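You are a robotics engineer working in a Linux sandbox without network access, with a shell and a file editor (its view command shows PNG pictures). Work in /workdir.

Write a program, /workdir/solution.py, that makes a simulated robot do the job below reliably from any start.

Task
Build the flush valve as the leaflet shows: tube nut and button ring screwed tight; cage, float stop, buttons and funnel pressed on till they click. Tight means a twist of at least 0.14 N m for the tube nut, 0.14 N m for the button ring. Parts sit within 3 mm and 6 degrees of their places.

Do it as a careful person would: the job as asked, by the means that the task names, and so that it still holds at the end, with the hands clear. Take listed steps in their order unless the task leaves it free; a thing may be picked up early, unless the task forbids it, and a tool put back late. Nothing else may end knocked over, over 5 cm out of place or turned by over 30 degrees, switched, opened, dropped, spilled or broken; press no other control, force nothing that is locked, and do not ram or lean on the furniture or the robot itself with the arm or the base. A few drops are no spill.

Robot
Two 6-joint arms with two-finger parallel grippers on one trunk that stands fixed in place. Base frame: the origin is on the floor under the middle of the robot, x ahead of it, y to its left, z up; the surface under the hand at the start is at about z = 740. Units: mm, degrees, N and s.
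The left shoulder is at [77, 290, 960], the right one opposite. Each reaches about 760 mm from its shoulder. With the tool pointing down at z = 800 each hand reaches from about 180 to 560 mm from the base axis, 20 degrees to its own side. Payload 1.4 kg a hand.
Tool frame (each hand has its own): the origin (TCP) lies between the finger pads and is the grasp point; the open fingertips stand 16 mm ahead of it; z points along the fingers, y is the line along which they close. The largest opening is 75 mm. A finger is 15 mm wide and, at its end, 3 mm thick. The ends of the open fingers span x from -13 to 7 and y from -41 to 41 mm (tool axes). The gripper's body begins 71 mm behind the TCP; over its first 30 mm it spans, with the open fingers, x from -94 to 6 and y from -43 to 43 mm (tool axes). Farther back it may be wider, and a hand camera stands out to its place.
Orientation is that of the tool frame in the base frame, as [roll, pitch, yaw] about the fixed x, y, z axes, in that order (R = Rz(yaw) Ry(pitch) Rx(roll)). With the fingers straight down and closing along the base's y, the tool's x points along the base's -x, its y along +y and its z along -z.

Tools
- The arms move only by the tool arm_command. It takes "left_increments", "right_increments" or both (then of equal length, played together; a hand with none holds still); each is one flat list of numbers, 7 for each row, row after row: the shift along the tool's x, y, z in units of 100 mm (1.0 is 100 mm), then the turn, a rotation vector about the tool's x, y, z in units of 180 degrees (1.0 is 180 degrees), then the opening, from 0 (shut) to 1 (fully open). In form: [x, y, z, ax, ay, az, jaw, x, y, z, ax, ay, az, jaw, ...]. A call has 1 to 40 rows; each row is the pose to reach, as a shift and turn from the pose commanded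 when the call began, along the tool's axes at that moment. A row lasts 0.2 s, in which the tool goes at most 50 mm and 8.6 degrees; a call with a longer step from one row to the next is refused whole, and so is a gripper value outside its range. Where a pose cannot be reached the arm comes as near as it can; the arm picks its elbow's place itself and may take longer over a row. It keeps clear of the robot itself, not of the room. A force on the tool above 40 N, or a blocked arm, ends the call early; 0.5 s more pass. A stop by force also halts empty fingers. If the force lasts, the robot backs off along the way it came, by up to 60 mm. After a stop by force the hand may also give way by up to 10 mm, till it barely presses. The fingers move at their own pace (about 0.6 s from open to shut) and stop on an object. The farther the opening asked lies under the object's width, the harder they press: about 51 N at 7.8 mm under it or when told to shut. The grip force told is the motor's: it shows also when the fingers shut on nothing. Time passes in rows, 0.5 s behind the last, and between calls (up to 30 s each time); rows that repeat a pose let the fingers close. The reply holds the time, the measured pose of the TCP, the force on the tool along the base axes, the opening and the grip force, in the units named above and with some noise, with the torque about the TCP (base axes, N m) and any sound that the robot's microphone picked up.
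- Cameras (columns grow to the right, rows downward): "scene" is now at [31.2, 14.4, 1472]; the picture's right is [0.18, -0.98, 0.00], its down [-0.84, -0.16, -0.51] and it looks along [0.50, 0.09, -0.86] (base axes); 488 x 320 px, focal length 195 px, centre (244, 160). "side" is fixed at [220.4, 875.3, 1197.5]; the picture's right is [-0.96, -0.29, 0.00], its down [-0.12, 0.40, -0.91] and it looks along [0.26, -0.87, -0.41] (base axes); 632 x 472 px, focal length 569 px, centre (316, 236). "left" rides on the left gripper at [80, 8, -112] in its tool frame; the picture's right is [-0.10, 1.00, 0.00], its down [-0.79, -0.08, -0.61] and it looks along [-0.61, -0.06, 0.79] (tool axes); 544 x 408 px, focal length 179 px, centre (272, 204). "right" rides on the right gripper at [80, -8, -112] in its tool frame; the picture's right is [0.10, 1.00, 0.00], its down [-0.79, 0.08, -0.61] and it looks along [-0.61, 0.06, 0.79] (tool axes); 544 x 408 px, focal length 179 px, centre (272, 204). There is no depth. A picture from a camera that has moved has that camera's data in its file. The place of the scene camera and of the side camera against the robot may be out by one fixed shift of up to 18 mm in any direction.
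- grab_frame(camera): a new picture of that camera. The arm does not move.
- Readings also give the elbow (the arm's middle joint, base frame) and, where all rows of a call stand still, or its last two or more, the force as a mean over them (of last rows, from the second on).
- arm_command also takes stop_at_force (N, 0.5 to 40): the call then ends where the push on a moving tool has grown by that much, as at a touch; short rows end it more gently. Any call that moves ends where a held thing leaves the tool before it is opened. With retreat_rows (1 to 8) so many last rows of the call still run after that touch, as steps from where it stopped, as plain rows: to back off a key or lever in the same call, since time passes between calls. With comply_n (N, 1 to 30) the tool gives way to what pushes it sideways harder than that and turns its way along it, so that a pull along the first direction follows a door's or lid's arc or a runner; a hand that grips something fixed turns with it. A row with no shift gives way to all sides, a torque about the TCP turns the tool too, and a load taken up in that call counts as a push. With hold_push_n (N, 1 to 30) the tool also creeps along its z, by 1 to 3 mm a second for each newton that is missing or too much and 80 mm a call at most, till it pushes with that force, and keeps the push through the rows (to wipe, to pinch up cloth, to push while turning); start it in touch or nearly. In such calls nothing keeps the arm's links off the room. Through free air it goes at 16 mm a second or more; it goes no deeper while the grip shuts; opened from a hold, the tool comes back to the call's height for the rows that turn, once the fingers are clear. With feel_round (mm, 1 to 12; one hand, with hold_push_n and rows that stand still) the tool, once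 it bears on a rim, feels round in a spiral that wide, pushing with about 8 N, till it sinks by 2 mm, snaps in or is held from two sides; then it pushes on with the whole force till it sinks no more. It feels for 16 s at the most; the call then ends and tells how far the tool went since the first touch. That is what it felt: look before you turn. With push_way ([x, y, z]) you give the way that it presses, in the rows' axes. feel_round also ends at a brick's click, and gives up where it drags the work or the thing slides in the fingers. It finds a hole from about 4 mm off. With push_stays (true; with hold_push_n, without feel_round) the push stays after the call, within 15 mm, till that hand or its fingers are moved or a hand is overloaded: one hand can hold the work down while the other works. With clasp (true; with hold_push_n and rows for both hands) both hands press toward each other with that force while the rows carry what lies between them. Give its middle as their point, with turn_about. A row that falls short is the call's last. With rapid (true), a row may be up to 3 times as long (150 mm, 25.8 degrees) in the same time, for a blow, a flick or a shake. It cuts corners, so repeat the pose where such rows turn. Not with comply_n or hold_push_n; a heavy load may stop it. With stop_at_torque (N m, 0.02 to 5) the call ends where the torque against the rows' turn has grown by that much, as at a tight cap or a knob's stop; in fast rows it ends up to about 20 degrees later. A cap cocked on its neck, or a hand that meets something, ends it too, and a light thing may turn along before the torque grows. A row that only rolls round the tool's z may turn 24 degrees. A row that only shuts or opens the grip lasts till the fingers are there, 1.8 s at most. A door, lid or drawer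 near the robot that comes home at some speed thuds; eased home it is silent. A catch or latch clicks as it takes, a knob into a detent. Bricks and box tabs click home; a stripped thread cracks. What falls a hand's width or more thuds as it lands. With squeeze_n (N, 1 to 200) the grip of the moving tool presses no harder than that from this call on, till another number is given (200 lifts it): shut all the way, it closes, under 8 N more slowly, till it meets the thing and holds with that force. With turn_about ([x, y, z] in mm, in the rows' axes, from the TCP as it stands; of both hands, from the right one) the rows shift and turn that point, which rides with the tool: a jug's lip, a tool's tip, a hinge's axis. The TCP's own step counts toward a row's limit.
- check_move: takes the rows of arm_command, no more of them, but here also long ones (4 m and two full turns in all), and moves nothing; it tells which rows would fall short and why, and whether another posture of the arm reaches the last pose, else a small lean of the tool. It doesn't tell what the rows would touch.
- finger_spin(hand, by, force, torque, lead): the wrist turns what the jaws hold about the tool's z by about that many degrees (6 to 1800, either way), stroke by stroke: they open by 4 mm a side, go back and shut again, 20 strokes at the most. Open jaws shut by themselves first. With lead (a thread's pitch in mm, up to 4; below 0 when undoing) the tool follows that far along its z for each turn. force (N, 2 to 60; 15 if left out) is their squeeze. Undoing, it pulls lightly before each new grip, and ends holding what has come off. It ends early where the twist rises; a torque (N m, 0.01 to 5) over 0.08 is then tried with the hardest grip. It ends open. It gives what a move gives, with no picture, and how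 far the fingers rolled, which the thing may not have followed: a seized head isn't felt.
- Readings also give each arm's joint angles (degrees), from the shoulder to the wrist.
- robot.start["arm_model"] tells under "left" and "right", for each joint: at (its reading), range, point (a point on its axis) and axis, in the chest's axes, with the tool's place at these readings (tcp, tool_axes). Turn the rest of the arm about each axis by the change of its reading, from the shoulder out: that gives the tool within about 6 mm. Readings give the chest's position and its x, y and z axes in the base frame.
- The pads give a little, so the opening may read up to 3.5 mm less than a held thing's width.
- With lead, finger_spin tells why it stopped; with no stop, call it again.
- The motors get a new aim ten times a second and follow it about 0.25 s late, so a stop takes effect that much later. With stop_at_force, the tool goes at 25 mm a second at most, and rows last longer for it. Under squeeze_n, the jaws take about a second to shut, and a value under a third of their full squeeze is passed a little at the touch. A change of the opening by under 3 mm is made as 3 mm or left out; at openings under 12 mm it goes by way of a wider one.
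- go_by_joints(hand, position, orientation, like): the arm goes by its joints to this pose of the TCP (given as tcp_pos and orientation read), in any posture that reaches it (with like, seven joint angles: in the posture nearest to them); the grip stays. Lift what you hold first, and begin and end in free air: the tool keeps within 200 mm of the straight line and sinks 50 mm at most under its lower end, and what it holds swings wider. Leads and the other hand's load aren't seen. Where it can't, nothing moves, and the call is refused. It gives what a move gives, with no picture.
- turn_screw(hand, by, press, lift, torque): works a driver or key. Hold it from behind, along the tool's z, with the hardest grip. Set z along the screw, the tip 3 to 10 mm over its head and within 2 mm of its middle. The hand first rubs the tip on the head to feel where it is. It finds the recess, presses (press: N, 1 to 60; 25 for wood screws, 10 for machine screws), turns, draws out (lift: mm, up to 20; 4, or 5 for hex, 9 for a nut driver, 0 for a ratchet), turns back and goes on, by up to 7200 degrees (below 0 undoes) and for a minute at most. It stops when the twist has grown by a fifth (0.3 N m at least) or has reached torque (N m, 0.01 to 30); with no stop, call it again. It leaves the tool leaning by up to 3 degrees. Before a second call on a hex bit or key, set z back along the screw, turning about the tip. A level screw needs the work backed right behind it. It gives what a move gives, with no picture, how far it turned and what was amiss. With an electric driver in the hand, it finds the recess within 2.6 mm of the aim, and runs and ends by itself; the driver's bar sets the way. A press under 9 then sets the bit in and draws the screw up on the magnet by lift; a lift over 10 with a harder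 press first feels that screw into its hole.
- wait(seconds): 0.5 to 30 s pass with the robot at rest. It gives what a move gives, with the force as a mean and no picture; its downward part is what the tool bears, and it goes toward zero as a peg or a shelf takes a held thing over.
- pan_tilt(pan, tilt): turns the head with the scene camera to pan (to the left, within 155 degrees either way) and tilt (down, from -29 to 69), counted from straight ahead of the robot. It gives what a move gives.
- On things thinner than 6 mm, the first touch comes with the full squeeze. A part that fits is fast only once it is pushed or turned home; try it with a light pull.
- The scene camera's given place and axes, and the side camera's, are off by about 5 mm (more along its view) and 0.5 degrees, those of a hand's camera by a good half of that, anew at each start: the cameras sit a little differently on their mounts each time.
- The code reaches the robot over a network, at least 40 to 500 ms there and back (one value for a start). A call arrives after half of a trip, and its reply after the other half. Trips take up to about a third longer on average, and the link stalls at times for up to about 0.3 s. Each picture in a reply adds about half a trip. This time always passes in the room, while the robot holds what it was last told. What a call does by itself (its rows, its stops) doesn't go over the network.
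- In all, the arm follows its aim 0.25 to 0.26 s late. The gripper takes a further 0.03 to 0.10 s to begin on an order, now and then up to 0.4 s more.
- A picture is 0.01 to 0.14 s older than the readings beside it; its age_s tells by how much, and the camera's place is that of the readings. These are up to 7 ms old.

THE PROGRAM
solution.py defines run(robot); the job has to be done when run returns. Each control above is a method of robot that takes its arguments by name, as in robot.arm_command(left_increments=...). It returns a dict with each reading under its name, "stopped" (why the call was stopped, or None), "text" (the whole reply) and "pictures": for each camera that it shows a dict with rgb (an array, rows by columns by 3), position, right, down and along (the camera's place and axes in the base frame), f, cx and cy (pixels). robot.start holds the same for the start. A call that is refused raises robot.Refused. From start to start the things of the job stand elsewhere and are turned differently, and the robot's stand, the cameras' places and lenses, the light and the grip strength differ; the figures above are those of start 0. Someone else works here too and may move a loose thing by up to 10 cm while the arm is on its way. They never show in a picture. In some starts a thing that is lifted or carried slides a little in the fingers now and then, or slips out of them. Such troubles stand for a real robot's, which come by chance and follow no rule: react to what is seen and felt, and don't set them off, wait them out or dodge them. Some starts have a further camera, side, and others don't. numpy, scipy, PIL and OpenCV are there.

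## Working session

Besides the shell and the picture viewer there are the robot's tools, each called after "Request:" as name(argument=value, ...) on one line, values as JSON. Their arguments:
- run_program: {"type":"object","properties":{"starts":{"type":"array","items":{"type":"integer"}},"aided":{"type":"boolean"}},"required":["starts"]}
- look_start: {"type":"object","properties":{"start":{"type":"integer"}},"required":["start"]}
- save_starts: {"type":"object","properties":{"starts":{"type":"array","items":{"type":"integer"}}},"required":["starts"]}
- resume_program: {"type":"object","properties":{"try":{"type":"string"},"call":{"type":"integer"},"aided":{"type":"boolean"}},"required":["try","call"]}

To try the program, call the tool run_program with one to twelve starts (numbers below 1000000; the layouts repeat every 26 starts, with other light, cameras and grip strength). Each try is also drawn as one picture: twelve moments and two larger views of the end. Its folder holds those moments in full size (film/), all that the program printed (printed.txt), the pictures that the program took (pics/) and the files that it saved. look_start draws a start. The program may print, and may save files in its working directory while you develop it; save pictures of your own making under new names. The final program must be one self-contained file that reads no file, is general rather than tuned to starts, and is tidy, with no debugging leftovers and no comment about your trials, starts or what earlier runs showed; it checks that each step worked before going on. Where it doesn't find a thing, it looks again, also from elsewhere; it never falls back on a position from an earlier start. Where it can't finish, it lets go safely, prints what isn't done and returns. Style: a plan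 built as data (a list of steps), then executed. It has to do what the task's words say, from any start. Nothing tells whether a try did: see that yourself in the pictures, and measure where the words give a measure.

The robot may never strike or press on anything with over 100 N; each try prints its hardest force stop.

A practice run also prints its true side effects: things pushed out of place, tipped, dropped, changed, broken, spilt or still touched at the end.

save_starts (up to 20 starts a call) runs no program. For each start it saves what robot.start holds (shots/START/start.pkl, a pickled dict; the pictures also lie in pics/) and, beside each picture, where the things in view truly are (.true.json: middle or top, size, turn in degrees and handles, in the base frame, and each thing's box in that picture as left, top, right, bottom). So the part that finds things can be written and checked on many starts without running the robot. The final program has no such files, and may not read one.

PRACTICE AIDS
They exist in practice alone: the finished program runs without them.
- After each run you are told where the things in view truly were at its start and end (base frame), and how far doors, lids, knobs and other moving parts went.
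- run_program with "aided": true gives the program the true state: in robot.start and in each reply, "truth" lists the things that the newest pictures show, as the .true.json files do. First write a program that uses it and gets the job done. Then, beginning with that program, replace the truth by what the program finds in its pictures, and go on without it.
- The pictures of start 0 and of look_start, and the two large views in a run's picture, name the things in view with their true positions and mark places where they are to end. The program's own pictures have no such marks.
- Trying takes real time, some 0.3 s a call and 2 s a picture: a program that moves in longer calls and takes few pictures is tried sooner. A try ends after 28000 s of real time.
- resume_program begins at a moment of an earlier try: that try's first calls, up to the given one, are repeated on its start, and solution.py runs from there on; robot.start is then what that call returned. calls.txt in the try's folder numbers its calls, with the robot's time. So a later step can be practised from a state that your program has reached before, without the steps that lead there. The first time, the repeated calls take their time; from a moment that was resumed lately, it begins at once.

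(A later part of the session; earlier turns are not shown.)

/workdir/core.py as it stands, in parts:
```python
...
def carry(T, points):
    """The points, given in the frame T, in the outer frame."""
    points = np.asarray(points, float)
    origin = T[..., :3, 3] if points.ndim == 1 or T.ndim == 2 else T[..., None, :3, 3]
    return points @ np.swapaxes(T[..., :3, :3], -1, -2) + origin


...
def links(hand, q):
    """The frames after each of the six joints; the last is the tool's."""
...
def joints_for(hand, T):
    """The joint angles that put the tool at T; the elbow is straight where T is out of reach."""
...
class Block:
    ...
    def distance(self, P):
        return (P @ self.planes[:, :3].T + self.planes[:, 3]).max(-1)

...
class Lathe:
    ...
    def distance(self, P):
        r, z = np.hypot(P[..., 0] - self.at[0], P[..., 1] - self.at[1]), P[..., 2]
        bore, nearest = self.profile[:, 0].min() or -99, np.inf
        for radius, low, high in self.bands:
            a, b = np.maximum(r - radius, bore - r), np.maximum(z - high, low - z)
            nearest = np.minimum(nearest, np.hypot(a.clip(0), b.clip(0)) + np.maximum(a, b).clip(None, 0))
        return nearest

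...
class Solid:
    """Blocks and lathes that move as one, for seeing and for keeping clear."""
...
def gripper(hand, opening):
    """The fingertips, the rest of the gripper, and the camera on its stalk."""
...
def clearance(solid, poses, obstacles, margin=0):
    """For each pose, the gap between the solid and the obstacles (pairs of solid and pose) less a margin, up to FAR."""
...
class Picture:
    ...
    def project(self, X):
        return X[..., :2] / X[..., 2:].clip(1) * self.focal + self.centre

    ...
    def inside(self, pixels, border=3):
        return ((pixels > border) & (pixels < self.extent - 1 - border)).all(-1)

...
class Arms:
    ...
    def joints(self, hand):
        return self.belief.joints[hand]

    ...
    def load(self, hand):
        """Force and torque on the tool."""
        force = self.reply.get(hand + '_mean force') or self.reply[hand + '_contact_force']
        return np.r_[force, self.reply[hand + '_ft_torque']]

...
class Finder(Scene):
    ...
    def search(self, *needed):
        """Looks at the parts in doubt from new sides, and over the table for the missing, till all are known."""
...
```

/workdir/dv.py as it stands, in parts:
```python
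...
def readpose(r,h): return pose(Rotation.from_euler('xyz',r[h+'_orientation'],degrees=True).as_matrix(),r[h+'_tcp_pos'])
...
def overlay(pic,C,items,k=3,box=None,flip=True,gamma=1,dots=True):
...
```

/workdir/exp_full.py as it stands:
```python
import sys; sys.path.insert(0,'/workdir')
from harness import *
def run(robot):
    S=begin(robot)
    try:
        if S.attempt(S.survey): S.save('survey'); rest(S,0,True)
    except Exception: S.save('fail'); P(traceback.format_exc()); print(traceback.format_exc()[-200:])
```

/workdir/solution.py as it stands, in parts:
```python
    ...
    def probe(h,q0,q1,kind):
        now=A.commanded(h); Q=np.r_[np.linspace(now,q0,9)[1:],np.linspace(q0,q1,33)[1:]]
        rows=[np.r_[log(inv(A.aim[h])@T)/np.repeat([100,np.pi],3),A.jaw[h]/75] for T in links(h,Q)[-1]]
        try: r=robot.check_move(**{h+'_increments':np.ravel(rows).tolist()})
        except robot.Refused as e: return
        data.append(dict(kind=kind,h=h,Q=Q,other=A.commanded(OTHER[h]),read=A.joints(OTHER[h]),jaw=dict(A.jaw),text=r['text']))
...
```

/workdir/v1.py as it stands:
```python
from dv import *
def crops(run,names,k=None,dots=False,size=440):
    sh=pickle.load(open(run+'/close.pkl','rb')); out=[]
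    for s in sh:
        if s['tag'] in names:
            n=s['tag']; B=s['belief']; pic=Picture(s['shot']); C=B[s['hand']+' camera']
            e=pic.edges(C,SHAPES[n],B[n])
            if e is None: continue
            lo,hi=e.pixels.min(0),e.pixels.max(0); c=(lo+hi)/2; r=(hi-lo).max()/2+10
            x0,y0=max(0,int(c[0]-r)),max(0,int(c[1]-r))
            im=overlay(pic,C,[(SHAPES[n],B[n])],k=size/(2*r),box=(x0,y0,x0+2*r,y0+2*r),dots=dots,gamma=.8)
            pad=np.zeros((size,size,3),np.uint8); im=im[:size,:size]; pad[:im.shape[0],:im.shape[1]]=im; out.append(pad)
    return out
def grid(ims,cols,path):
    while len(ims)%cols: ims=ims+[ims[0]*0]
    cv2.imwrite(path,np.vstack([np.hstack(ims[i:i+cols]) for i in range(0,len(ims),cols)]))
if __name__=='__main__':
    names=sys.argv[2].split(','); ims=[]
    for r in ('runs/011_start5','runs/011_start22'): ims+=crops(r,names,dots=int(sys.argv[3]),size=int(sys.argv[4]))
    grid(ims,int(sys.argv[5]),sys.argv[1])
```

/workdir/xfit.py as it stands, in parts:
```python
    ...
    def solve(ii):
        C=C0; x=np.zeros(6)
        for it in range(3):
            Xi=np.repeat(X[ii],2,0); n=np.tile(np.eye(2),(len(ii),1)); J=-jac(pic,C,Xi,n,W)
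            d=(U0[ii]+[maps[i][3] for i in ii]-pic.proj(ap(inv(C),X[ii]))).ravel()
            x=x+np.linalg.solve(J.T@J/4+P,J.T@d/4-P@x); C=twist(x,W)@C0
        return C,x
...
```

Request:
run_program(starts=[0,1,2], aided=true)

```text
start 0: the program ran to its end; ended at 249 s after 542 calls; force stops 0; side effects: none; picture: runs/024_start0/film.png
truly, at the start (base frame, mm): valve foot middle [476.0, 56.0, 790.0], turned 112.0 degrees; valve seal middle [358.0, 65.0, 747.0], turned -155.0 degrees; valve piston middle [435.0, 307.0, 774.0], turned -91.0 degrees; ring float middle [594.0, -76.0, 755.0], turned -170.0 degrees; overflow tube middle [491.0, -247.0, 807.0], turned -72.0 degrees; side float middle [372.0, 205.0, 754.0], turned 9.0 degrees; valve cover middle [617.0, -345.0, 755.0], turned -175.0 degrees; tube nut middle [546.0, -171.0, 747.0], turned 103.0 degrees; valve cage middle [533.0, 282.0, 768.0], turned 119.0 degrees; float stop middle [439.0, 440.0, 748.0], turned 47.0 degrees; button ring middle [401.0, -280.0, 747.0], turned 12.0 degrees; large flush button middle [604.0, 68.0, 749.0], turned -151.0 degrees; small flush button middle [379.0, -187.0, 747.0], turned -9.0 degrees; overflow funnel middle [730.0, -237.0, 753.0], turned -49.0 degrees
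truly, at the end (base frame, mm): valve foot middle [476.0, 56.0, 790.0], turned 112.0 degrees; valve seal middle [358.0, 65.0, 747.0], turned -155.0 degrees; valve piston middle [435.0, 307.0, 774.0], turned -91.0 degrees; ring float middle [594.0, -76.0, 755.0], turned -170.0 degrees; overflow tube middle [491.0, -247.0, 807.0], turned -72.0 degrees; side float middle [372.0, 205.0, 754.0], turned 9.0 degrees; valve cover middle [617.0, -345.0, 755.0], turned -175.0 degrees; tube nut middle [546.0, -171.0, 747.0], turned 103.0 degrees; valve cage middle [533.0, 282.0, 768.0], turned 119.0 degrees; float stop middle [439.0, 440.0, 748.0], turned 47.0 degrees; button ring middle [401.0, -280.0, 747.0], turned 12.0 degrees; large flush button middle [604.0, 68.0, 749.0], turned -151.0 degrees; small flush button middle [379.0, -187.0, 747.0], turned -9.0 degrees; overflow funnel middle [730.0, -237.0, 753.0], turned -49.0 degrees

start 1: the program ran to its end; ended at 236 s after 485 calls; force stops 0; side effects: none; picture: runs/024_start1/film.png
truly, at the start (base frame, mm): valve foot middle [487.0, -53.0, 790.0], turned 89.0 degrees; valve seal middle [415.0, 79.0, 747.0], turned 35.0 degrees; valve piston middle [589.0, 240.0, 774.0], turned 112.0 degrees; ring float middle [299.0, -40.0, 755.0], turned -25.0 degrees; overflow tube middle [493.0, -258.0, 807.0], turned -94.0 degrees; side float middle [311.0, 207.0, 754.0], turned -119.0 degrees; valve cover middle [301.0, -242.0, 755.0], turned 80.0 degrees; tube nut middle [386.0, -207.0, 747.0], turned 53.0 degrees; valve cage middle [431.0, 199.0, 768.0], turned -107.0 degrees; float stop middle [262.0, 42.0, 748.0], turned -90.0 degrees; button ring middle [440.0, -407.0, 747.0], turned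 142.0 degrees; large flush button middle [370.0, -490.0, 749.0], turned 126.0 degrees; small flush button middle [421.0, -80.0, 747.0], turned 78.0 degrees; overflow funnel middle [291.0, -475.0, 753.0], turned 124.0 degrees; leaflet middle [693.0, -58.0, 873.0], turned -94.0 degrees
truly, at the end (base frame, mm): valve foot middle [487.0, -53.0, 790.0], turned 89.0 degrees; valve seal middle [415.0, 79.0, 747.0], turned 35.0 degrees; valve piston middle [589.0, 240.0, 774.0], turned 112.0 degrees; ring float middle [299.0, -40.0, 755.0], turned -25.0 degrees; overflow tube middle [493.0, -258.0, 807.0], turned -94.0 degrees; side float middle [311.0, 207.0, 754.0], turned -119.0 degrees; valve cover middle [301.0, -242.0, 755.0], turned 80.0 degrees; tube nut middle [386.0, -207.0, 747.0], turned 53.0 degrees; valve cage middle [431.0, 199.0, 768.0], turned -107.0 degrees; float stop middle [262.0, 42.0, 748.0], turned -90.0 degrees; button ring middle [440.0, -407.0, 747.0], turned 142.0 degrees; large flush button middle [370.0, -490.0, 749.0], turned 126.0 degrees; small flush button middle [421.0, -80.0, 747.0], turned 78.0 degrees; overflow funnel middle [291.0, -475.0, 753.0], turned 124.0 degrees; leaflet middle [693.0, -58.0, 873.0], turned -94.0 degrees

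start 2: the program ran to its end; ended at 199 s after 567 calls; force stops 0; side effects: none; picture: runs/024_start2/film.png
truly, at the start (base frame, mm): valve foot middle [501.0, 58.0, 790.0], turned 161.0 degrees; valve seal middle [329.0, 111.0, 747.0], turned 176.0 degrees; valve piston middle [504.0, 245.0, 774.0], turned 106.0 degrees; ring float middle [606.0, -109.0, 755.0], turned 48.0 degrees; overflow tube middle [543.0, -123.0, 807.0], turned -74.0 degrees; side float middle [376.0, 245.0, 754.0], turned 76.0 degrees; valve cover middle [343.0, -351.0, 755.0], turned -148.0 degrees; tube nut middle [522.0, -46.0, 747.0], turned 155.0 degrees; valve cage middle [335.0, 493.0, 768.0], turned -157.0 degrees; float stop middle [353.0, 186.0, 748.0], turned 99.0 degrees; button ring middle [500.0, -395.0, 747.0], turned 57.0 degrees; large flush button middle [496.0, -106.0, 749.0], turned -70.0 degrees; small flush button middle [320.0, -51.0, 747.0], turned -19.0 degrees; overflow funnel middle [538.0, -195.0, 753.0], turned 26.0 degrees
truly, at the end (base frame, mm): valve foot middle [501.0, 58.0, 790.0], turned 161.0 degrees; valve seal middle [329.0, 111.0, 747.0], turned 176.0 degrees; valve piston middle [504.0, 245.0, 774.0], turned 106.0 degrees; ring float middle [606.0, -109.0, 755.0], turned 48.0 degrees; overflow tube middle [543.0, -123.0, 807.0], turned -74.0 degrees; side float middle [376.0, 245.0, 754.0], turned 76.0 degrees; valve cover middle [343.0, -351.0, 755.0], turned -148.0 degrees; tube nut middle [522.0, -46.0, 747.0], turned 155.0 degrees; valve cage middle [335.0, 493.0, 768.0], turned -157.0 degrees; float stop middle [353.0, 186.0, 748.0], turned 99.0 degrees; button ring middle [500.0, -395.0, 747.0], turned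 57.0 degrees; large flush button middle [496.0, -106.0, 749.0], turned -70.0 degrees; small flush button middle [320.0, -51.0, 747.0], turned -19.0 degrees; overflow funnel middle [538.0, -195.0, 753.0], turned 26.0 degrees; leaflet middle [761.0, 141.0, 873.0], turned -91.0 degrees
before 196.0 [332.9 199.9 956.5] [-179.5   -0.3 -179.9] 30.2 
gbj 197.0 [332.8 200.  956.5] [-179.5   -0.3 -179.9] 30.2 
gbj 198.1 [332.8 200.  956.5] [-179.5   -0.3 -179.9] 30.2 
back 199.2 [331.5 198.9 958.7] [-179.9   -0.1 -179.9] 30.2
```

```bash
cd /workdir && cp exp_full.py solution.py && cat > t27.py <<'EOF'
from harness import *
import re,collections
D=[d for s in (0,1,2) for d in pickle.load(open('runs/024_start%d/probe.pkl'%s,'rb'))]
names=['tips','body','cam','upper','fore','wrist']
def sol(h,q,op):
    fr=links(h,q); return [(s,fr[-1]) for s in gripper(h,round(op))]+[(s,fr[k]) for k,s in ARM_LINKS]
C=collections.Counter(); B=[]
for d in D:
    m=re.search(r'\(row (\d+): ([^;]*);',d['text']); why_=m[2] if m else 'ok'; C[d['kind'],why_[:32],bool(m and int(m[1])>9)]+=1
    d['row']=int(m[1]) if m else 41; d['why']=why_
pickle.dump(D,open('probe.pkl','wb'))
print(C); print([d['text'][:300] for d in D[:2]])
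G=collections.defaultdict(list)
for d in D:
    if 9<d['row']<41 and 'other arm' in d['why']:
        h=d['h']; q=d['Q'][d['row']-2:d['row']].mean(0); A=sol(h,q,d['jaw'][h]); O=sol(OTHER[h],d['other'],d['jaw'][OTHER[h]])
        g=min((float(min(clearance(a,T[None],[(b,S)],70)[0],clearance(b,S[None],[(a,T)],70)[0]))+70,tuple(sorted((names[i],names[j])))) for i,(a,T) in enumerate(A) for j,(b,S) in enumerate(O))
        G[g[1]].append(g[0])
    if 9<d['row']<41 and 'body' in d['why']:
        h=d['h']; q=d['Q'][d['row']-2:d['row']].mean(0); A=sol(h,q,d['jaw'][h])
        g=min((float(clearance(a,T[None],[(Solid(p),np.eye(4))],70)[0])+70,(names[i],'trunk%d'%j)) for i,(a,T) in enumerate(A) for j,p in enumerate(TRUNK.pieces) if i!=3 or j==1)
        G[g[1]].append(g[0])
for k,v in sorted(G.items()): print(k,len(v),np.percentile(v,[0,10,50,90,100]).round())
EOF
python3 t27.py
```

```text
Counter({('arm', 'ok', False): 672, ('body', "the arm would meet the robot's b", True): 280, ('arm', 'the arm would meet the other arm', True): 233, ('body', 'ok', False): 147, ('any', 'ok', False): 76, ('any', "the arm would meet the robot's b", True): 28, ('arm', "the arm would meet the robot's b", False): 13, ('arm', 'joint 6 at its end (1 is at the ', False): 5, ('body', 'joint 4 at its end (1 is at the ', False): 5, ('any', 'the arm is stretched', True): 5, ('body', 'joint 6 at its end (1 is at the ', True): 4, ('body', 'joint 4 at its end (1 is at the ', True): 4, ('any', 'the arm would meet the other arm', True): 4, ('any', 'joint 4 at its end (1 is at the ', True): 4, ('any', "the arm can't take that pose fro", True): 3, ('arm', 'joint 4 at its end (1 is at the ', False): 1, ('arm', 'joint 4 at its end (1 is at the ', True): 1, ('arm', 'joint 6 at its end (1 is at the ', True): 1, ('arm',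 "the arm would meet the robot's b", True): 1})
['every row is in reach', 'left hand would fall short: row 37, 38, 39, 40 (row 37: the arm would meet the other arm; short by 4.0 mm and 1.0 degrees; no clear posture reaches the last pose from here; it does with the tool turned by [-10.0, -11.0, 4.0] degrees about the base axes)']
('body', 'body') 107 [-30. -21.  -6.  22.  45.]
('body', 'cam') 23 [-28. -24. -11.   3.  15.]
('body', 'fore') 15 [-10.  -6.   4.   9.  19.]
('body', 'tips') 39 [-21. -14.  -6.  11.  31.]
('body', 'trunk0') 104 [-51. -20.  -6.  -1.  11.]
('body', 'trunk1') 7 [-50. -50. -50. -41. -36.]
('body', 'trunk2') 7 [-11. -10.  -8.  -6.  -5.]
('body', 'trunk3') 3 [-8. -7. -4.  6.  8.]
('body', 'upper') 2 [-16. -14.  -8.  -2.  -1.]
('body', 'wrist') 31 [-15.  -7.   3.  25.  34.]
('cam', 'fore') 7 [-7. -7. -4.  1.  3.]
('cam', 'tips') 1 [-6. -6. -6. -6. -6.]
('cam', 'trunk0') 28 [-44. -26. -10.  -7.  -5.]
('cam', 'trunk1') 3 [-50. -49. -48. -44. -42.]
('cam', 'trunk2') 9 [-14. -12.  -6.   2.   2.]
('cam', 'trunk3') 4 [-12. -11.  -6.  -3.  -2.]
('cam', 'wrist') 6 [-18. -16.  -4.   1.   4.]
('fore', 'trunk1') 1 [-49. -49. -49. -49. -49.]
('tips', 'tips') 1 [6. 6. 6. 6. 6.]
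('tips', 'trunk0') 132 [-41. -30.  -9.  -1.  15.]
('tips', 'trunk1') 1 [-50. -50. -50. -50. -50.]
('tips', 'trunk2') 1 [-2. -2. -2. -2. -2.]
('tips', 'trunk3') 6 [-6. -6.  0.  2.  2.]
('tips', 'upper') 2 [-16. -12.   5.  21.  25.]
('tips', 'wrist') 3 [-3. -3. -1. -0.  0.]
('wrist', 'trunk0') 1 [-16. -16. -16. -16. -16.]
('wrist', 'trunk1') 2 [-50. -49. -48. -46. -46.]
```

```bash
cd /workdir && cat > t28.py <<'EOF'
from harness import *
D=pickle.load(open('probe.pkl','rb'))
names=['tips','body','cam','upper','fore','wrist']
def sol(h,q,op):
    fr=links(h,q); return [(s,fr[-1]) for s in gripper(h,round(op))]+[(s,fr[k]) for k,s in ARM_LINKS]
def near(A,O):
    best=[]
    for i,(a,T) in enumerate(A):
        for j,(b,S) in enumerate(O):
            P=carry(T,a.skin); dd=b.distance(carry(inv(S),P)); k=dd.argmin(); Q=carry(S,b.skin); j2=norm(Q-P[k],axis=1).argmin()
            best.append((dd[k],names[i],carry(inv(A[0][1]),P[k]).round().astype(int),names[j],carry(inv(O[0][1]),Q[j2]).round().astype(int)))
    return min(best,key=lambda r:r[0])
out=[]
for d in D:
    if 9<d['row']<41 and 'other arm' in d['why']:
        h=d['h']; q=d['Q'][d['row']-2:d['row']].mean(0); r=near(sol(h,q,d['jaw'][h]),sol(OTHER[h],d['other'],d['jaw'][OTHER[h]]))
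        out.append((r[0],h[0],round(d['jaw'][h]),*r[1:]))
for r in sorted(out,key=lambda r:-r[0])[:32]: print('%.0f'%r[0],*r[1:])
for run,n in [('023_start22',372),('023_start8',444),('023_start7',802),('023_start14',672)]:
    fs=sorted(glob.glob('runs/'+run+'/ov/*.pkl')); k=np.array([int(f[-8:-4]) for f in fs]); d=pickle.load(open(fs[np.flatnonzero(k>=n)[0]],'rb')); B=d['after']
    print(run,d['openings'],*near(*[sol(h,B.joints[h],d['openings'][h]) for h in SIDE]))
EOF
python3 t28.py
```

```text
51 l 20 body [-140  -30 -166] body [ -81   30 -135]
49 l 20 body [-52 -46 -58] body [-18  46 -86]
49 l 20 body [-94 -46 -58] body [ -92   30 -191]
43 r 75 body [-24  46 -86] wrist [ -17  -41 -182]
40 l 75 tips [-22 -44  -4] body [-40 -60 -60]
38 r 75 tips [ 7 43 -1] body [-92 -60 -60]
38 l 45 body [-92  45 -45] body [ -98   30 -166]
37 l 75 tips [  7 -40  16] upper [ 158  126 -262]
37 l 75 tips [ -2 -40  16] body [-58 -46 -86]
34 r 75 body [  7  51 -26] body [-30 -60 -60]
33 l 45 body [-92 -46 -45] body [-103   30 -178]
32 l 20 wrist [ -62  -49 -176] body [-94  46 -77]
31 l 20 tips [ -3 -13  15] body [  8  46 -75]
31 l 20 body [-48 -46 -86] wrist [ -31   49 -171]
30 l 20 wrist [ -66  -46 -161] body [-94  46 -58]
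29 l 20 body [-94 -46 -58] body [-68  46 -58]
29 l 20 body [-94 -46 -58] body [-106   30 -205]
26 r 20 body [-25  46 -77] body [  8 -46 -58]
26 l 20 body [  8 -46 -58] body [ -4  46 -86]
25 l 20 body [  8 -46 -86] wrist [ -14   41 -165]
23 r 45 body [ -36   29 -128] body [-92 -17 -45]
22 l 20 body [-94 -46 -86] body [-89  46 -86]
21 l 20 body [ -4 -46 -86] wrist [ -31   49 -171]
20 l 20 body [ -4 -46 -58] body [  8  46 -86]
20 l 20 body [-117  -30 -158] body [-94  46 -58]
20 r 75 body [-40  60 -47] wrist [ -17  -41 -182]
20 r 20 body [  8  46 -58] body [-75  46 -86]
19 r 45 body [-94 -46 -86] body [-30 -46 -60]
19 l 20 body [-94 -46 -58] fore [  11   39 -249]
19 l 20 body [-11 -46 -58] body [-94  46 -86]
19 r 20 body [-92  33 -45] body [-132  -30 -151]
18 l 75 body [  7 -48 -19] body [-40 -60 -60]
023_start22 {'left': 20.4, 'right': 24.0} 43.73424541392191 wrist [ -92  -38 -211] body [-140   30 -135]
023_start8 {'left': 21.1, 'right': 27.5} 50.4979325212867 body [  8 -46 -58] cam [  99    5 -105]
023_start7 {'left': 14.8, 'right': 38.0} 40.66280245801897 wrist [ -32   48 -189] body [-92  42 -45]
023_start14 {'left': 20.5, 'right': 23.8} 48.981316552200255 upper [  59 -271 -202] body [-140  -30 -135]
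```

```bash
cd /workdir && cat > t29.py <<'EOF'
from harness import *
from scipy.optimize import least_squares
D=[d for d in pickle.load(open('probe.pkl','rb')) if d['kind']=='arm' or 'other' in d['why']]
X=[]  # qleft,qright,label(0 boundary,1 free),probe id
for i,d in enumerate(D):
    h=d['h']; P_=lambda q:(q,d['other']) if h=='left' else (d['other'],q)
    if 9<d['row']<41 and 'other arm' in d['why']: X.append((*P_(d['Q'][d['row']-2:d['row']].mean(0)),0,i))
    for k in range(min(d['row']-2,39),7,-6): X.append((*P_(d['Q'][k]),1,i))
for run,n in [('023_start22',372),('023_start8',444),('023_start7',802),('023_start14',672)]:
    fs=sorted(glob.glob('runs/'+run+'/ov/*.pkl')); k=np.array([int(f[-8:-4]) for f in fs]); B=pickle.load(open(fs[np.flatnonzero(k>=n)[0]],'rb'))['after']
    X.append((B.joints['left'],B.joints['right'],2,0))
QL,QR,Y,I=[np.array(c) for c in zip(*X)]
F={'left':np.stack(links('left',QL),1),'right':np.stack(links('right',QR),1)}
init=[(5,0,0,-5,15),(5,-20,25,-30,25),(5,-20,-25,-30,25),(5,-44,45,-70,35),(5,-44,-45,-70,35),(5,-80,0,-70,35),(5,-10,0,-70,30),(5,-44,0,-120,38),(5,-44,0,-165,38),(5,-110,0,-170,35),(5,84,8,-120,20),(5,40,0,-120,12),
 (3,0,0,-60,35),(3,0,0,0,38),(2,200,0,60,35),(2,130,0,60,35),(2,60,0,60,35),(1,0,0,264,45),(1,0,0,180,42),(1,0,0,90,42)]
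L=np.array([r[0] for r in init]); p0=np.array([r[1:] for r in init],float)
def gaps(p,k,jac=False):
    p=p.reshape(-1,4); C={h:np.einsum('nkij,kj->nki',F[h][k][:,L,:3,:],np.c_[p[:,:3]*[1,SIDE[h],1],np.ones(len(p))]) for h in SIDE}
    V=C['left'][:,:,None]-C['right'][:,None]; d=norm(V,axis=3); g=(d-p[:,3,None]-p[:,3]).reshape(len(V),-1); j=g.argmin(1); n=np.arange(len(V))
    if not jac: return g[n,j]
    a,b=np.divmod(j,len(p)); u=V[n,a,b]/d[n,a,b,None]; J=np.zeros((len(V),len(p),4))
    J[n,a,:3]+=np.einsum('ni,nij->nj',u,F['left'][k][n,L[a],:3,:3]); J[n,b,:3]-=np.einsum('ni,nij->nj',u,F['right'][k][n,L[b],:3,:3])*[1,-1,1]; J[n,a,3]-=1; J[n,b,3]-=1
    return g[n,j],J.reshape(len(V),-1)
def fit(k,p):
    for it in range(60):
        g,J=gaps(p,k,True); w=np.where(Y[k]==1,(g<0)*.6,1.)/np.sqrt(1+(g/8)**2)**.5; lam=.02
        p=p-.7*np.linalg.solve(J.T*w**2@J+(lam+.3)*np.eye(len(p)),J.T@(w**2*g)+lam*(p-p0.ravel()))
    return p
if __name__=='__main__':
    cv=np.zeros(len(Y))
    for f in range(5):
        p=fit((I%5!=f)&(Y<2),p0.ravel()); cv[I%5==f]=gaps(p,I%5==f)
    print('cv boundary',np.percentile(cv[Y==0],[0,5,50,95,99,100]).round(),'free',np.percentile(cv[Y==1],[0,.3,1,3]).round(),'real',cv[Y==2].round())
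    p=fit(Y<3,p0.ravel()); g=gaps(p,Y<3); print('train',np.percentile(g[Y==0],[0,5,50,95,99,100]).round(),g[Y==2].round()); print(np.c_[L,p.reshape(-1,4).round()].astype(int).tolist())
EOF
python3 t29.py
```

```text
cv boundary [-22. -12.   1.  16.  22.  57.] free [-27. -13.  -8.  -2.] real [-2. 61. 13. 11.]
train [-18.  -8.   1.  12.  21.  32.] [-2. 57. 13.  0.]
[[5, -7, 10, 0, 9], [5, -12, 38, -38, 9], [5, -18, -28, -17, 11], [5, -55, 80, -66, 4], [5, -65, -51, -64, 9], [5, -94, -1, -60, 9], [5, 2, -9, -101, 19], [5, -43, -5, -115, 10], [5, -47, 12, -176, 52], [5, -123, 8, -155, 4], [5, 97, 7, -114, 4], [5, 57, -3, -123, 1], [3, 60, 5, -76, 40], [3, -1, -5, -15, 49], [2, 195, -2, 58, 39], [2, 130, 0, 60, 35], [2, 60, 0, 60, 35], [1, 5, -42, 263, 80], [1, 0, 0, 180, 42], [1, -1, -36, 86, 33]]
```

```bash
cd /workdir && cat > t30.py <<'EOF'
from harness import *
from v1 import grid
ims=[]
def draw(pic,C,items,c,r):
    im=overlay(pic,C,items,k=520/(2*r),box=(c[0]-r,c[1]-r,c[0]+r,c[1]+r),flip=False,gamma=.5); pad=np.zeros((520,520,3),np.uint8); im=im[:520,:520]; pad[:im.shape[0],:im.shape[1]]=im; return pad
for s in range(40):
    st=pickle.load(open('shots/%d/start.pkl'%s,'rb'))
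    if 'side' not in st['pictures']: continue
    pic=Picture(st['pictures']['side']); C=pic.stated
    for h in SIDE:
        q=joints_for(h,readpose(st,h)); fr=links(h,q); X=carry(inv(C),fr[4][:3,3]); c=pic.project(X); r=int(170*pic.focal/X[2])
        if pic.inside(c,r*.7) and abs(q[5])>0 and len(ims)<6 and X[2]<800 and s%2==0:
            print(s,h,q.round()); ims.append(draw(pic,C,[(x,fr[-1]) for x in gripper(h,75)]+[(x,fr[k]) for k,x in ARM_LINKS],c.astype(int),r))
grid(ims,3,'v/a.png')
EOF
python3 t30.py
```

```text
Traceback (most recent call last):
  File "/workdir/t30.py", line 14, in <module>
    grid(ims,3,'v/a.png')
    ~~~~^^^^^^^^^^^^^^^^^
  File "/workdir/v1.py", line 16, in grid
    cv2.imwrite(path,np.vstack([np.hstack(ims[i:i+cols]) for i in range(0,len(ims),cols)]))
                     ~~~~~~~~~^^^^^^^^^^^^^^^^^^^^^^^^^^^^^^^^^^^^^^^^^^^^^^^^^^^^^^^^^^^^
ValueError: need at least one array to concatenate
```

View /workdir/v/a.png

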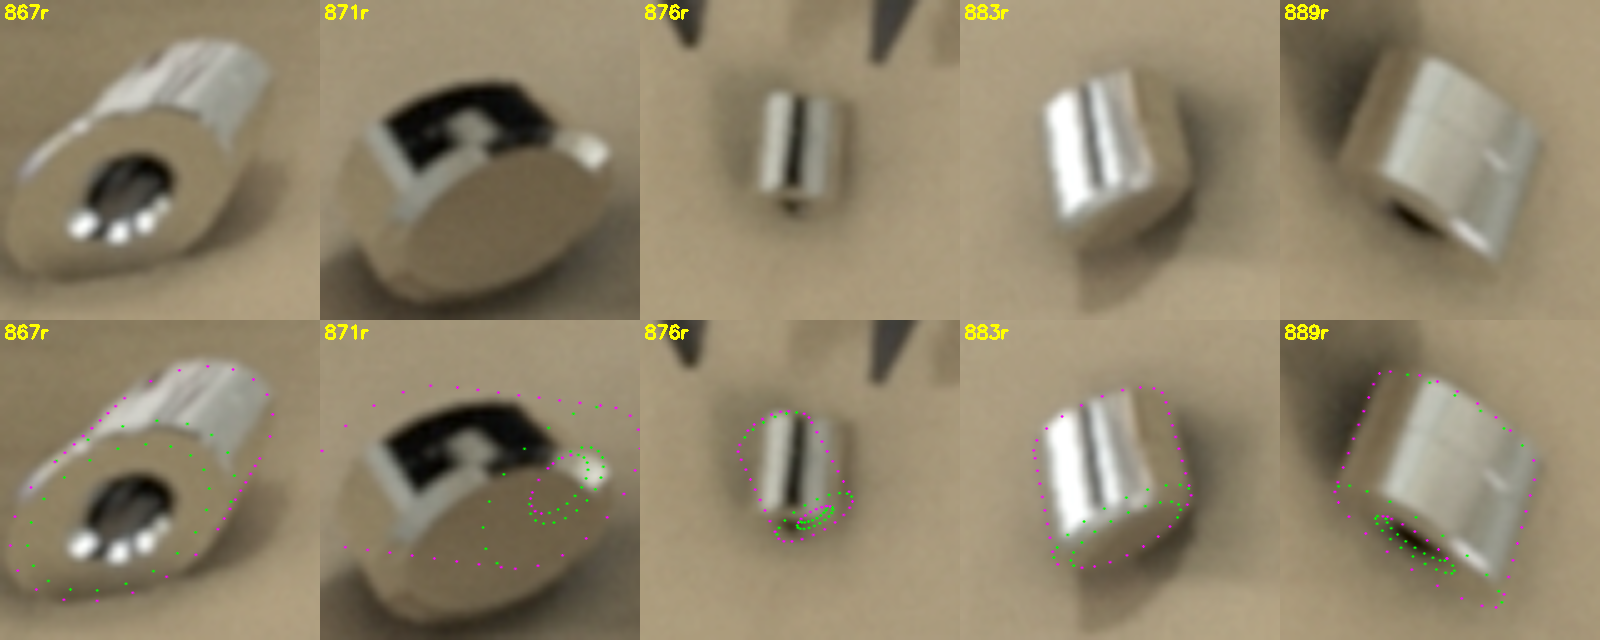

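```bash
cd /workdir && sed -i 's/pic.inside(c,r\*.7) and abs(q\[5\])>0 and len(ims)<6 and X\[2\]<800 and s%2==0/pic.inside(c,r*.3) and len(ims)<3 and X[2]<1000/' t30.py && python3 t30.py && python3 - <<'EOF'
import cv2,glob,numpy as np
f=sorted(glob.glob('/workdir/runs/023_start22/film/*')); print(len(f),f[4][-30:],cv2.imread(f[4]).shape)
a=cv2.imread('/workdir/v/a.png'); ims=[cv2.resize((255*(cv2.imread(f[k])/255)**.5).astype(np.uint8)[int(.08*cv2.imread(f[k]).shape[0]):int(.7*cv2.imread(f[k]).shape[0]),int(.2*cv2.imread(f[k]).shape[1]):int(.8*cv2.imread(f[k]).shape[1])],(780,530),interpolation=cv2.INTER_CUBIC) for k in (4,6)]
cv2.imwrite('/workdir/v/a.png',np.vstack([a,np.hstack(ims)]))
EOF
```

```text
9 right [13.  9. 98. 72. 90. 13.]
15 right [29. 13. 94. 73. 90. 30.]
16 left [34. 20. 84. 75. 89. 34.]
12 s/023_start22/film/04_287s.png (400, 640, 3)
```

View /workdir/v/a.png

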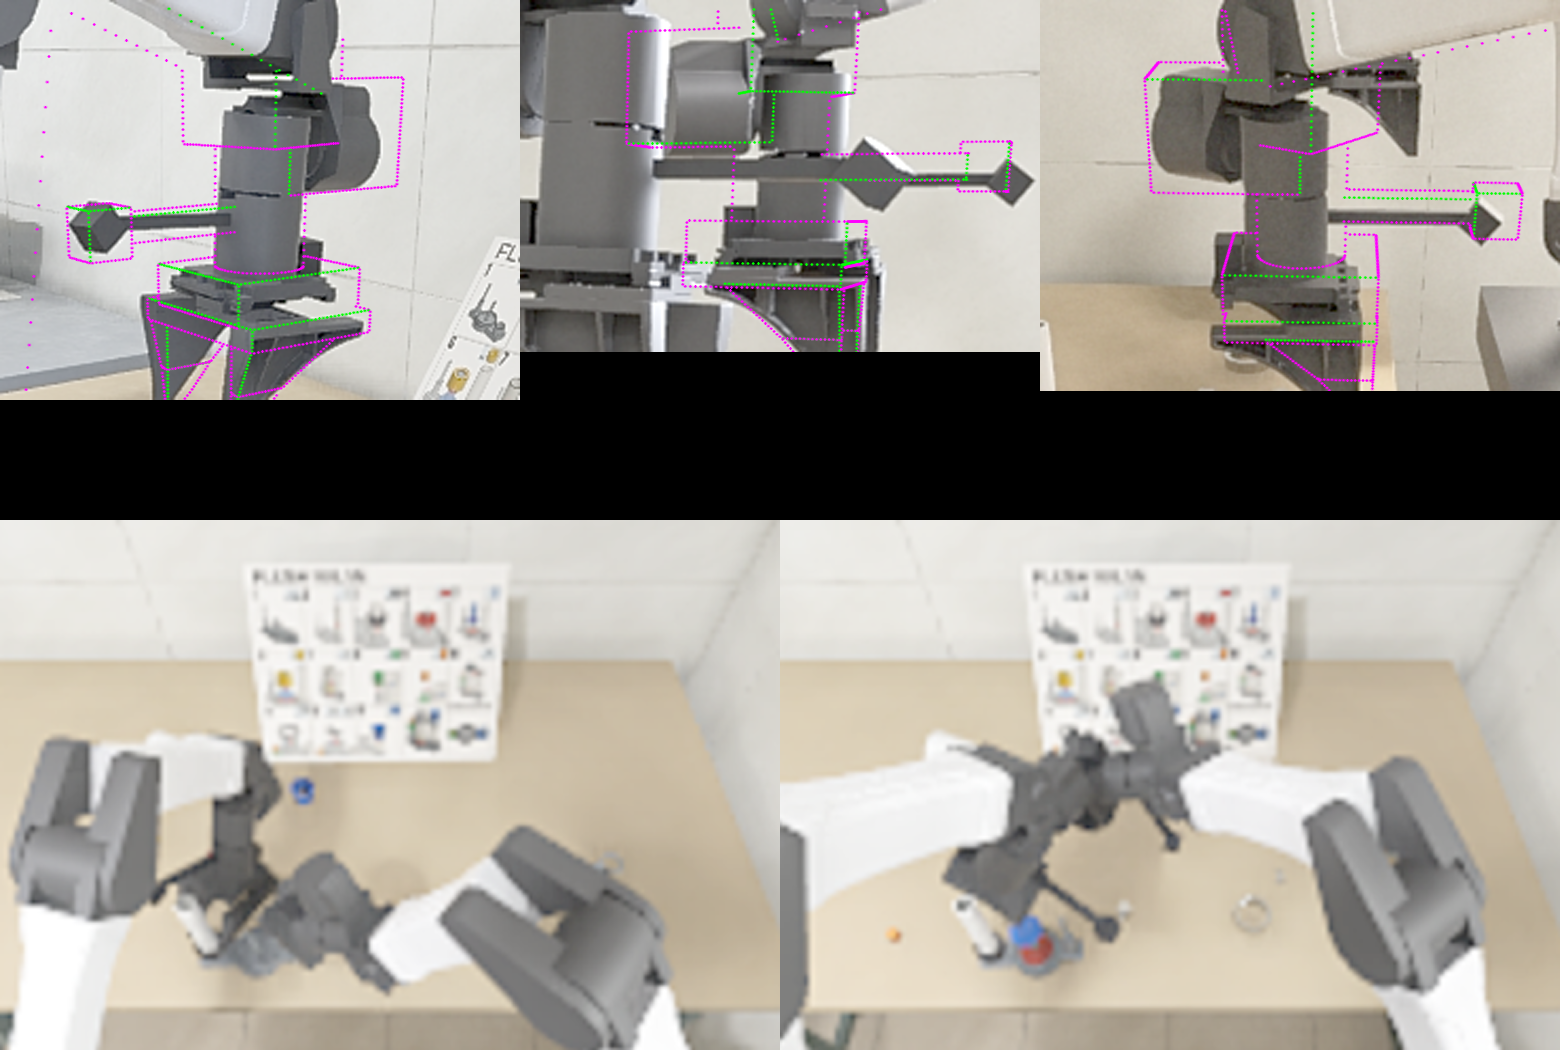

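```bash
cd /workdir && cat > t31.py <<'EOF'
from harness import *
D=[d for d in pickle.load(open('probe.pkl','rb'))]
names=['tips','body','cam','upper','fore','wrist']
def make(rx,ry,motor):
    @lru_cache(None)
    def g(hand,opening):
        a,b,c=gripper(hand,opening); w=46+ry*(75-opening)/2
        return a,Solid(*b.pieces[:-1],box(rx,(-w,w),(-82,-58))),c
    AL=(ARM_LINKS[0],ARM_LINKS[1],(3,Solid(box((-34,34),(-38,38),(-75,32)),box((0,motor),(-33,33),(-108,-38)))))
    return lambda h,q,op:[(s,links(h,q)[-1]) for s in g(h,round(op))]+[(s,links(h,q)[k]) for k,s in AL]
def near(A,O):
    best=[]
    for i,(a,T) in enumerate(A):
        for j,(b,S) in enumerate(O):
            if norm(carry(T,a.middle)-carry(S,b.middle))>a.radius+b.radius+60: continue
            P=carry(T,a.skin); dd=b.distance(carry(inv(S),P)); k=dd.argmin(); Q=carry(S,b.skin); j2=norm(Q-P[k],axis=1).argmin()
            best.append((dd[k],names[i],carry(inv(T),P[k]).round().astype(int),names[j],carry(inv(S),Q[j2]).round().astype(int)))
    return min(best,key=lambda r:r[0])
for par,top in (([(-80,-10),0,90],0),([(-80,-10),1,90],14)):
    sol=make(*par); out=[]
    for d in D:
        if 9<d['row']<41 and 'other arm' in d['why']:
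            h=d['h']; q=d['Q'][d['row']-2:d['row']].mean(0); r=near(sol(h,q,d['jaw'][h]),sol(OTHER[h],d['other'],d['jaw'][OTHER[h]]))
            out.append((r[0],h[0],round(d['jaw'][h]),*r[1:]))
    print(par,[np.percentile([r[0] for r in out if r[2]==j],[0,10,50,90,100]).round() for j in (20,45,75)])
    for r in sorted(out,key=lambda r:-r[0])[:top]: print('%.0f'%r[0],*r[1:])
for run,n in [('023_start22',372),('023_start8',444),('023_start7',802),('023_start14',672)]:
    fs=sorted(glob.glob('runs/'+run+'/ov/*.pkl')); k=np.array([int(f[-8:-4]) for f in fs]); d=pickle.load(open(fs[np.flatnonzero(k>=n)[0]],'rb')); B=d['after']
    print(run,*near(*[sol(h,B.joints[h],d['openings'][h]) for h in SIDE]))
EOF
python3 t31.py
```

```text
[(-80, -10), 0, 90] [array([-24., -13.,  -7.,   1.,   9.]), array([-22., -14.,  -7.,   1.,   5.]), array([-21., -14.,  -7.,   3.,  37.])]
[(-80, -10), 1, 90] [array([-29., -17.,  -9.,   0.,   9.]), array([-22., -14.,  -8.,   0.,   5.]), array([-21., -14.,  -7.,   3.,  37.])]
37 l 75 tips [  7 -40  16] upper [ 21  42 302]
9 l 20 wrist [  90   33 -108] wrist [28 38 -6]
8 r 75 body [-92  60 -45] fore [252 -38  51]
6 r 75 fore [245  38  30] wrist [  90  -33 -108]
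5 r 75 wrist [ 34  38 -30] body [-17 -60 -47]
5 l 45 wrist [  90  -33 -108] wrist [-19  38  20]
5 r 75 body [-92  60 -45] fore [252 -38  45]
5 l 20 fore [221 -38  38] wrist [  90   33 -108]
4 l 20 fore [275 -31  89] cam [  99   -4 -135]
3 l 20 fore [221 -38  51] wrist [  90   33 -108]
3 l 75 wrist [ 74 -33 -38] cam [  70   -4 -105]
3 l 75 tips [-17 -43   1] wrist [  90   -4 -108]
3 r 75 body [ -4  60 -60] wrist [  90    1 -108]
3 r 75 body [-28  46 -86] wrist [  90  -33 -108]
023_start22 -10.947680012451912 wrist [  90    1 -108] body [-63  53 -82]
023_start8 38.02170608870608 body [-51 -73 -58] body [  8  46 -86]
023_start7 1.2854986880065553 wrist [  90   21 -101] body [-80  64 -58]
023_start14 40.40762389733601 fore [133 -38  22] wrist [ 90 -33 -59]
```

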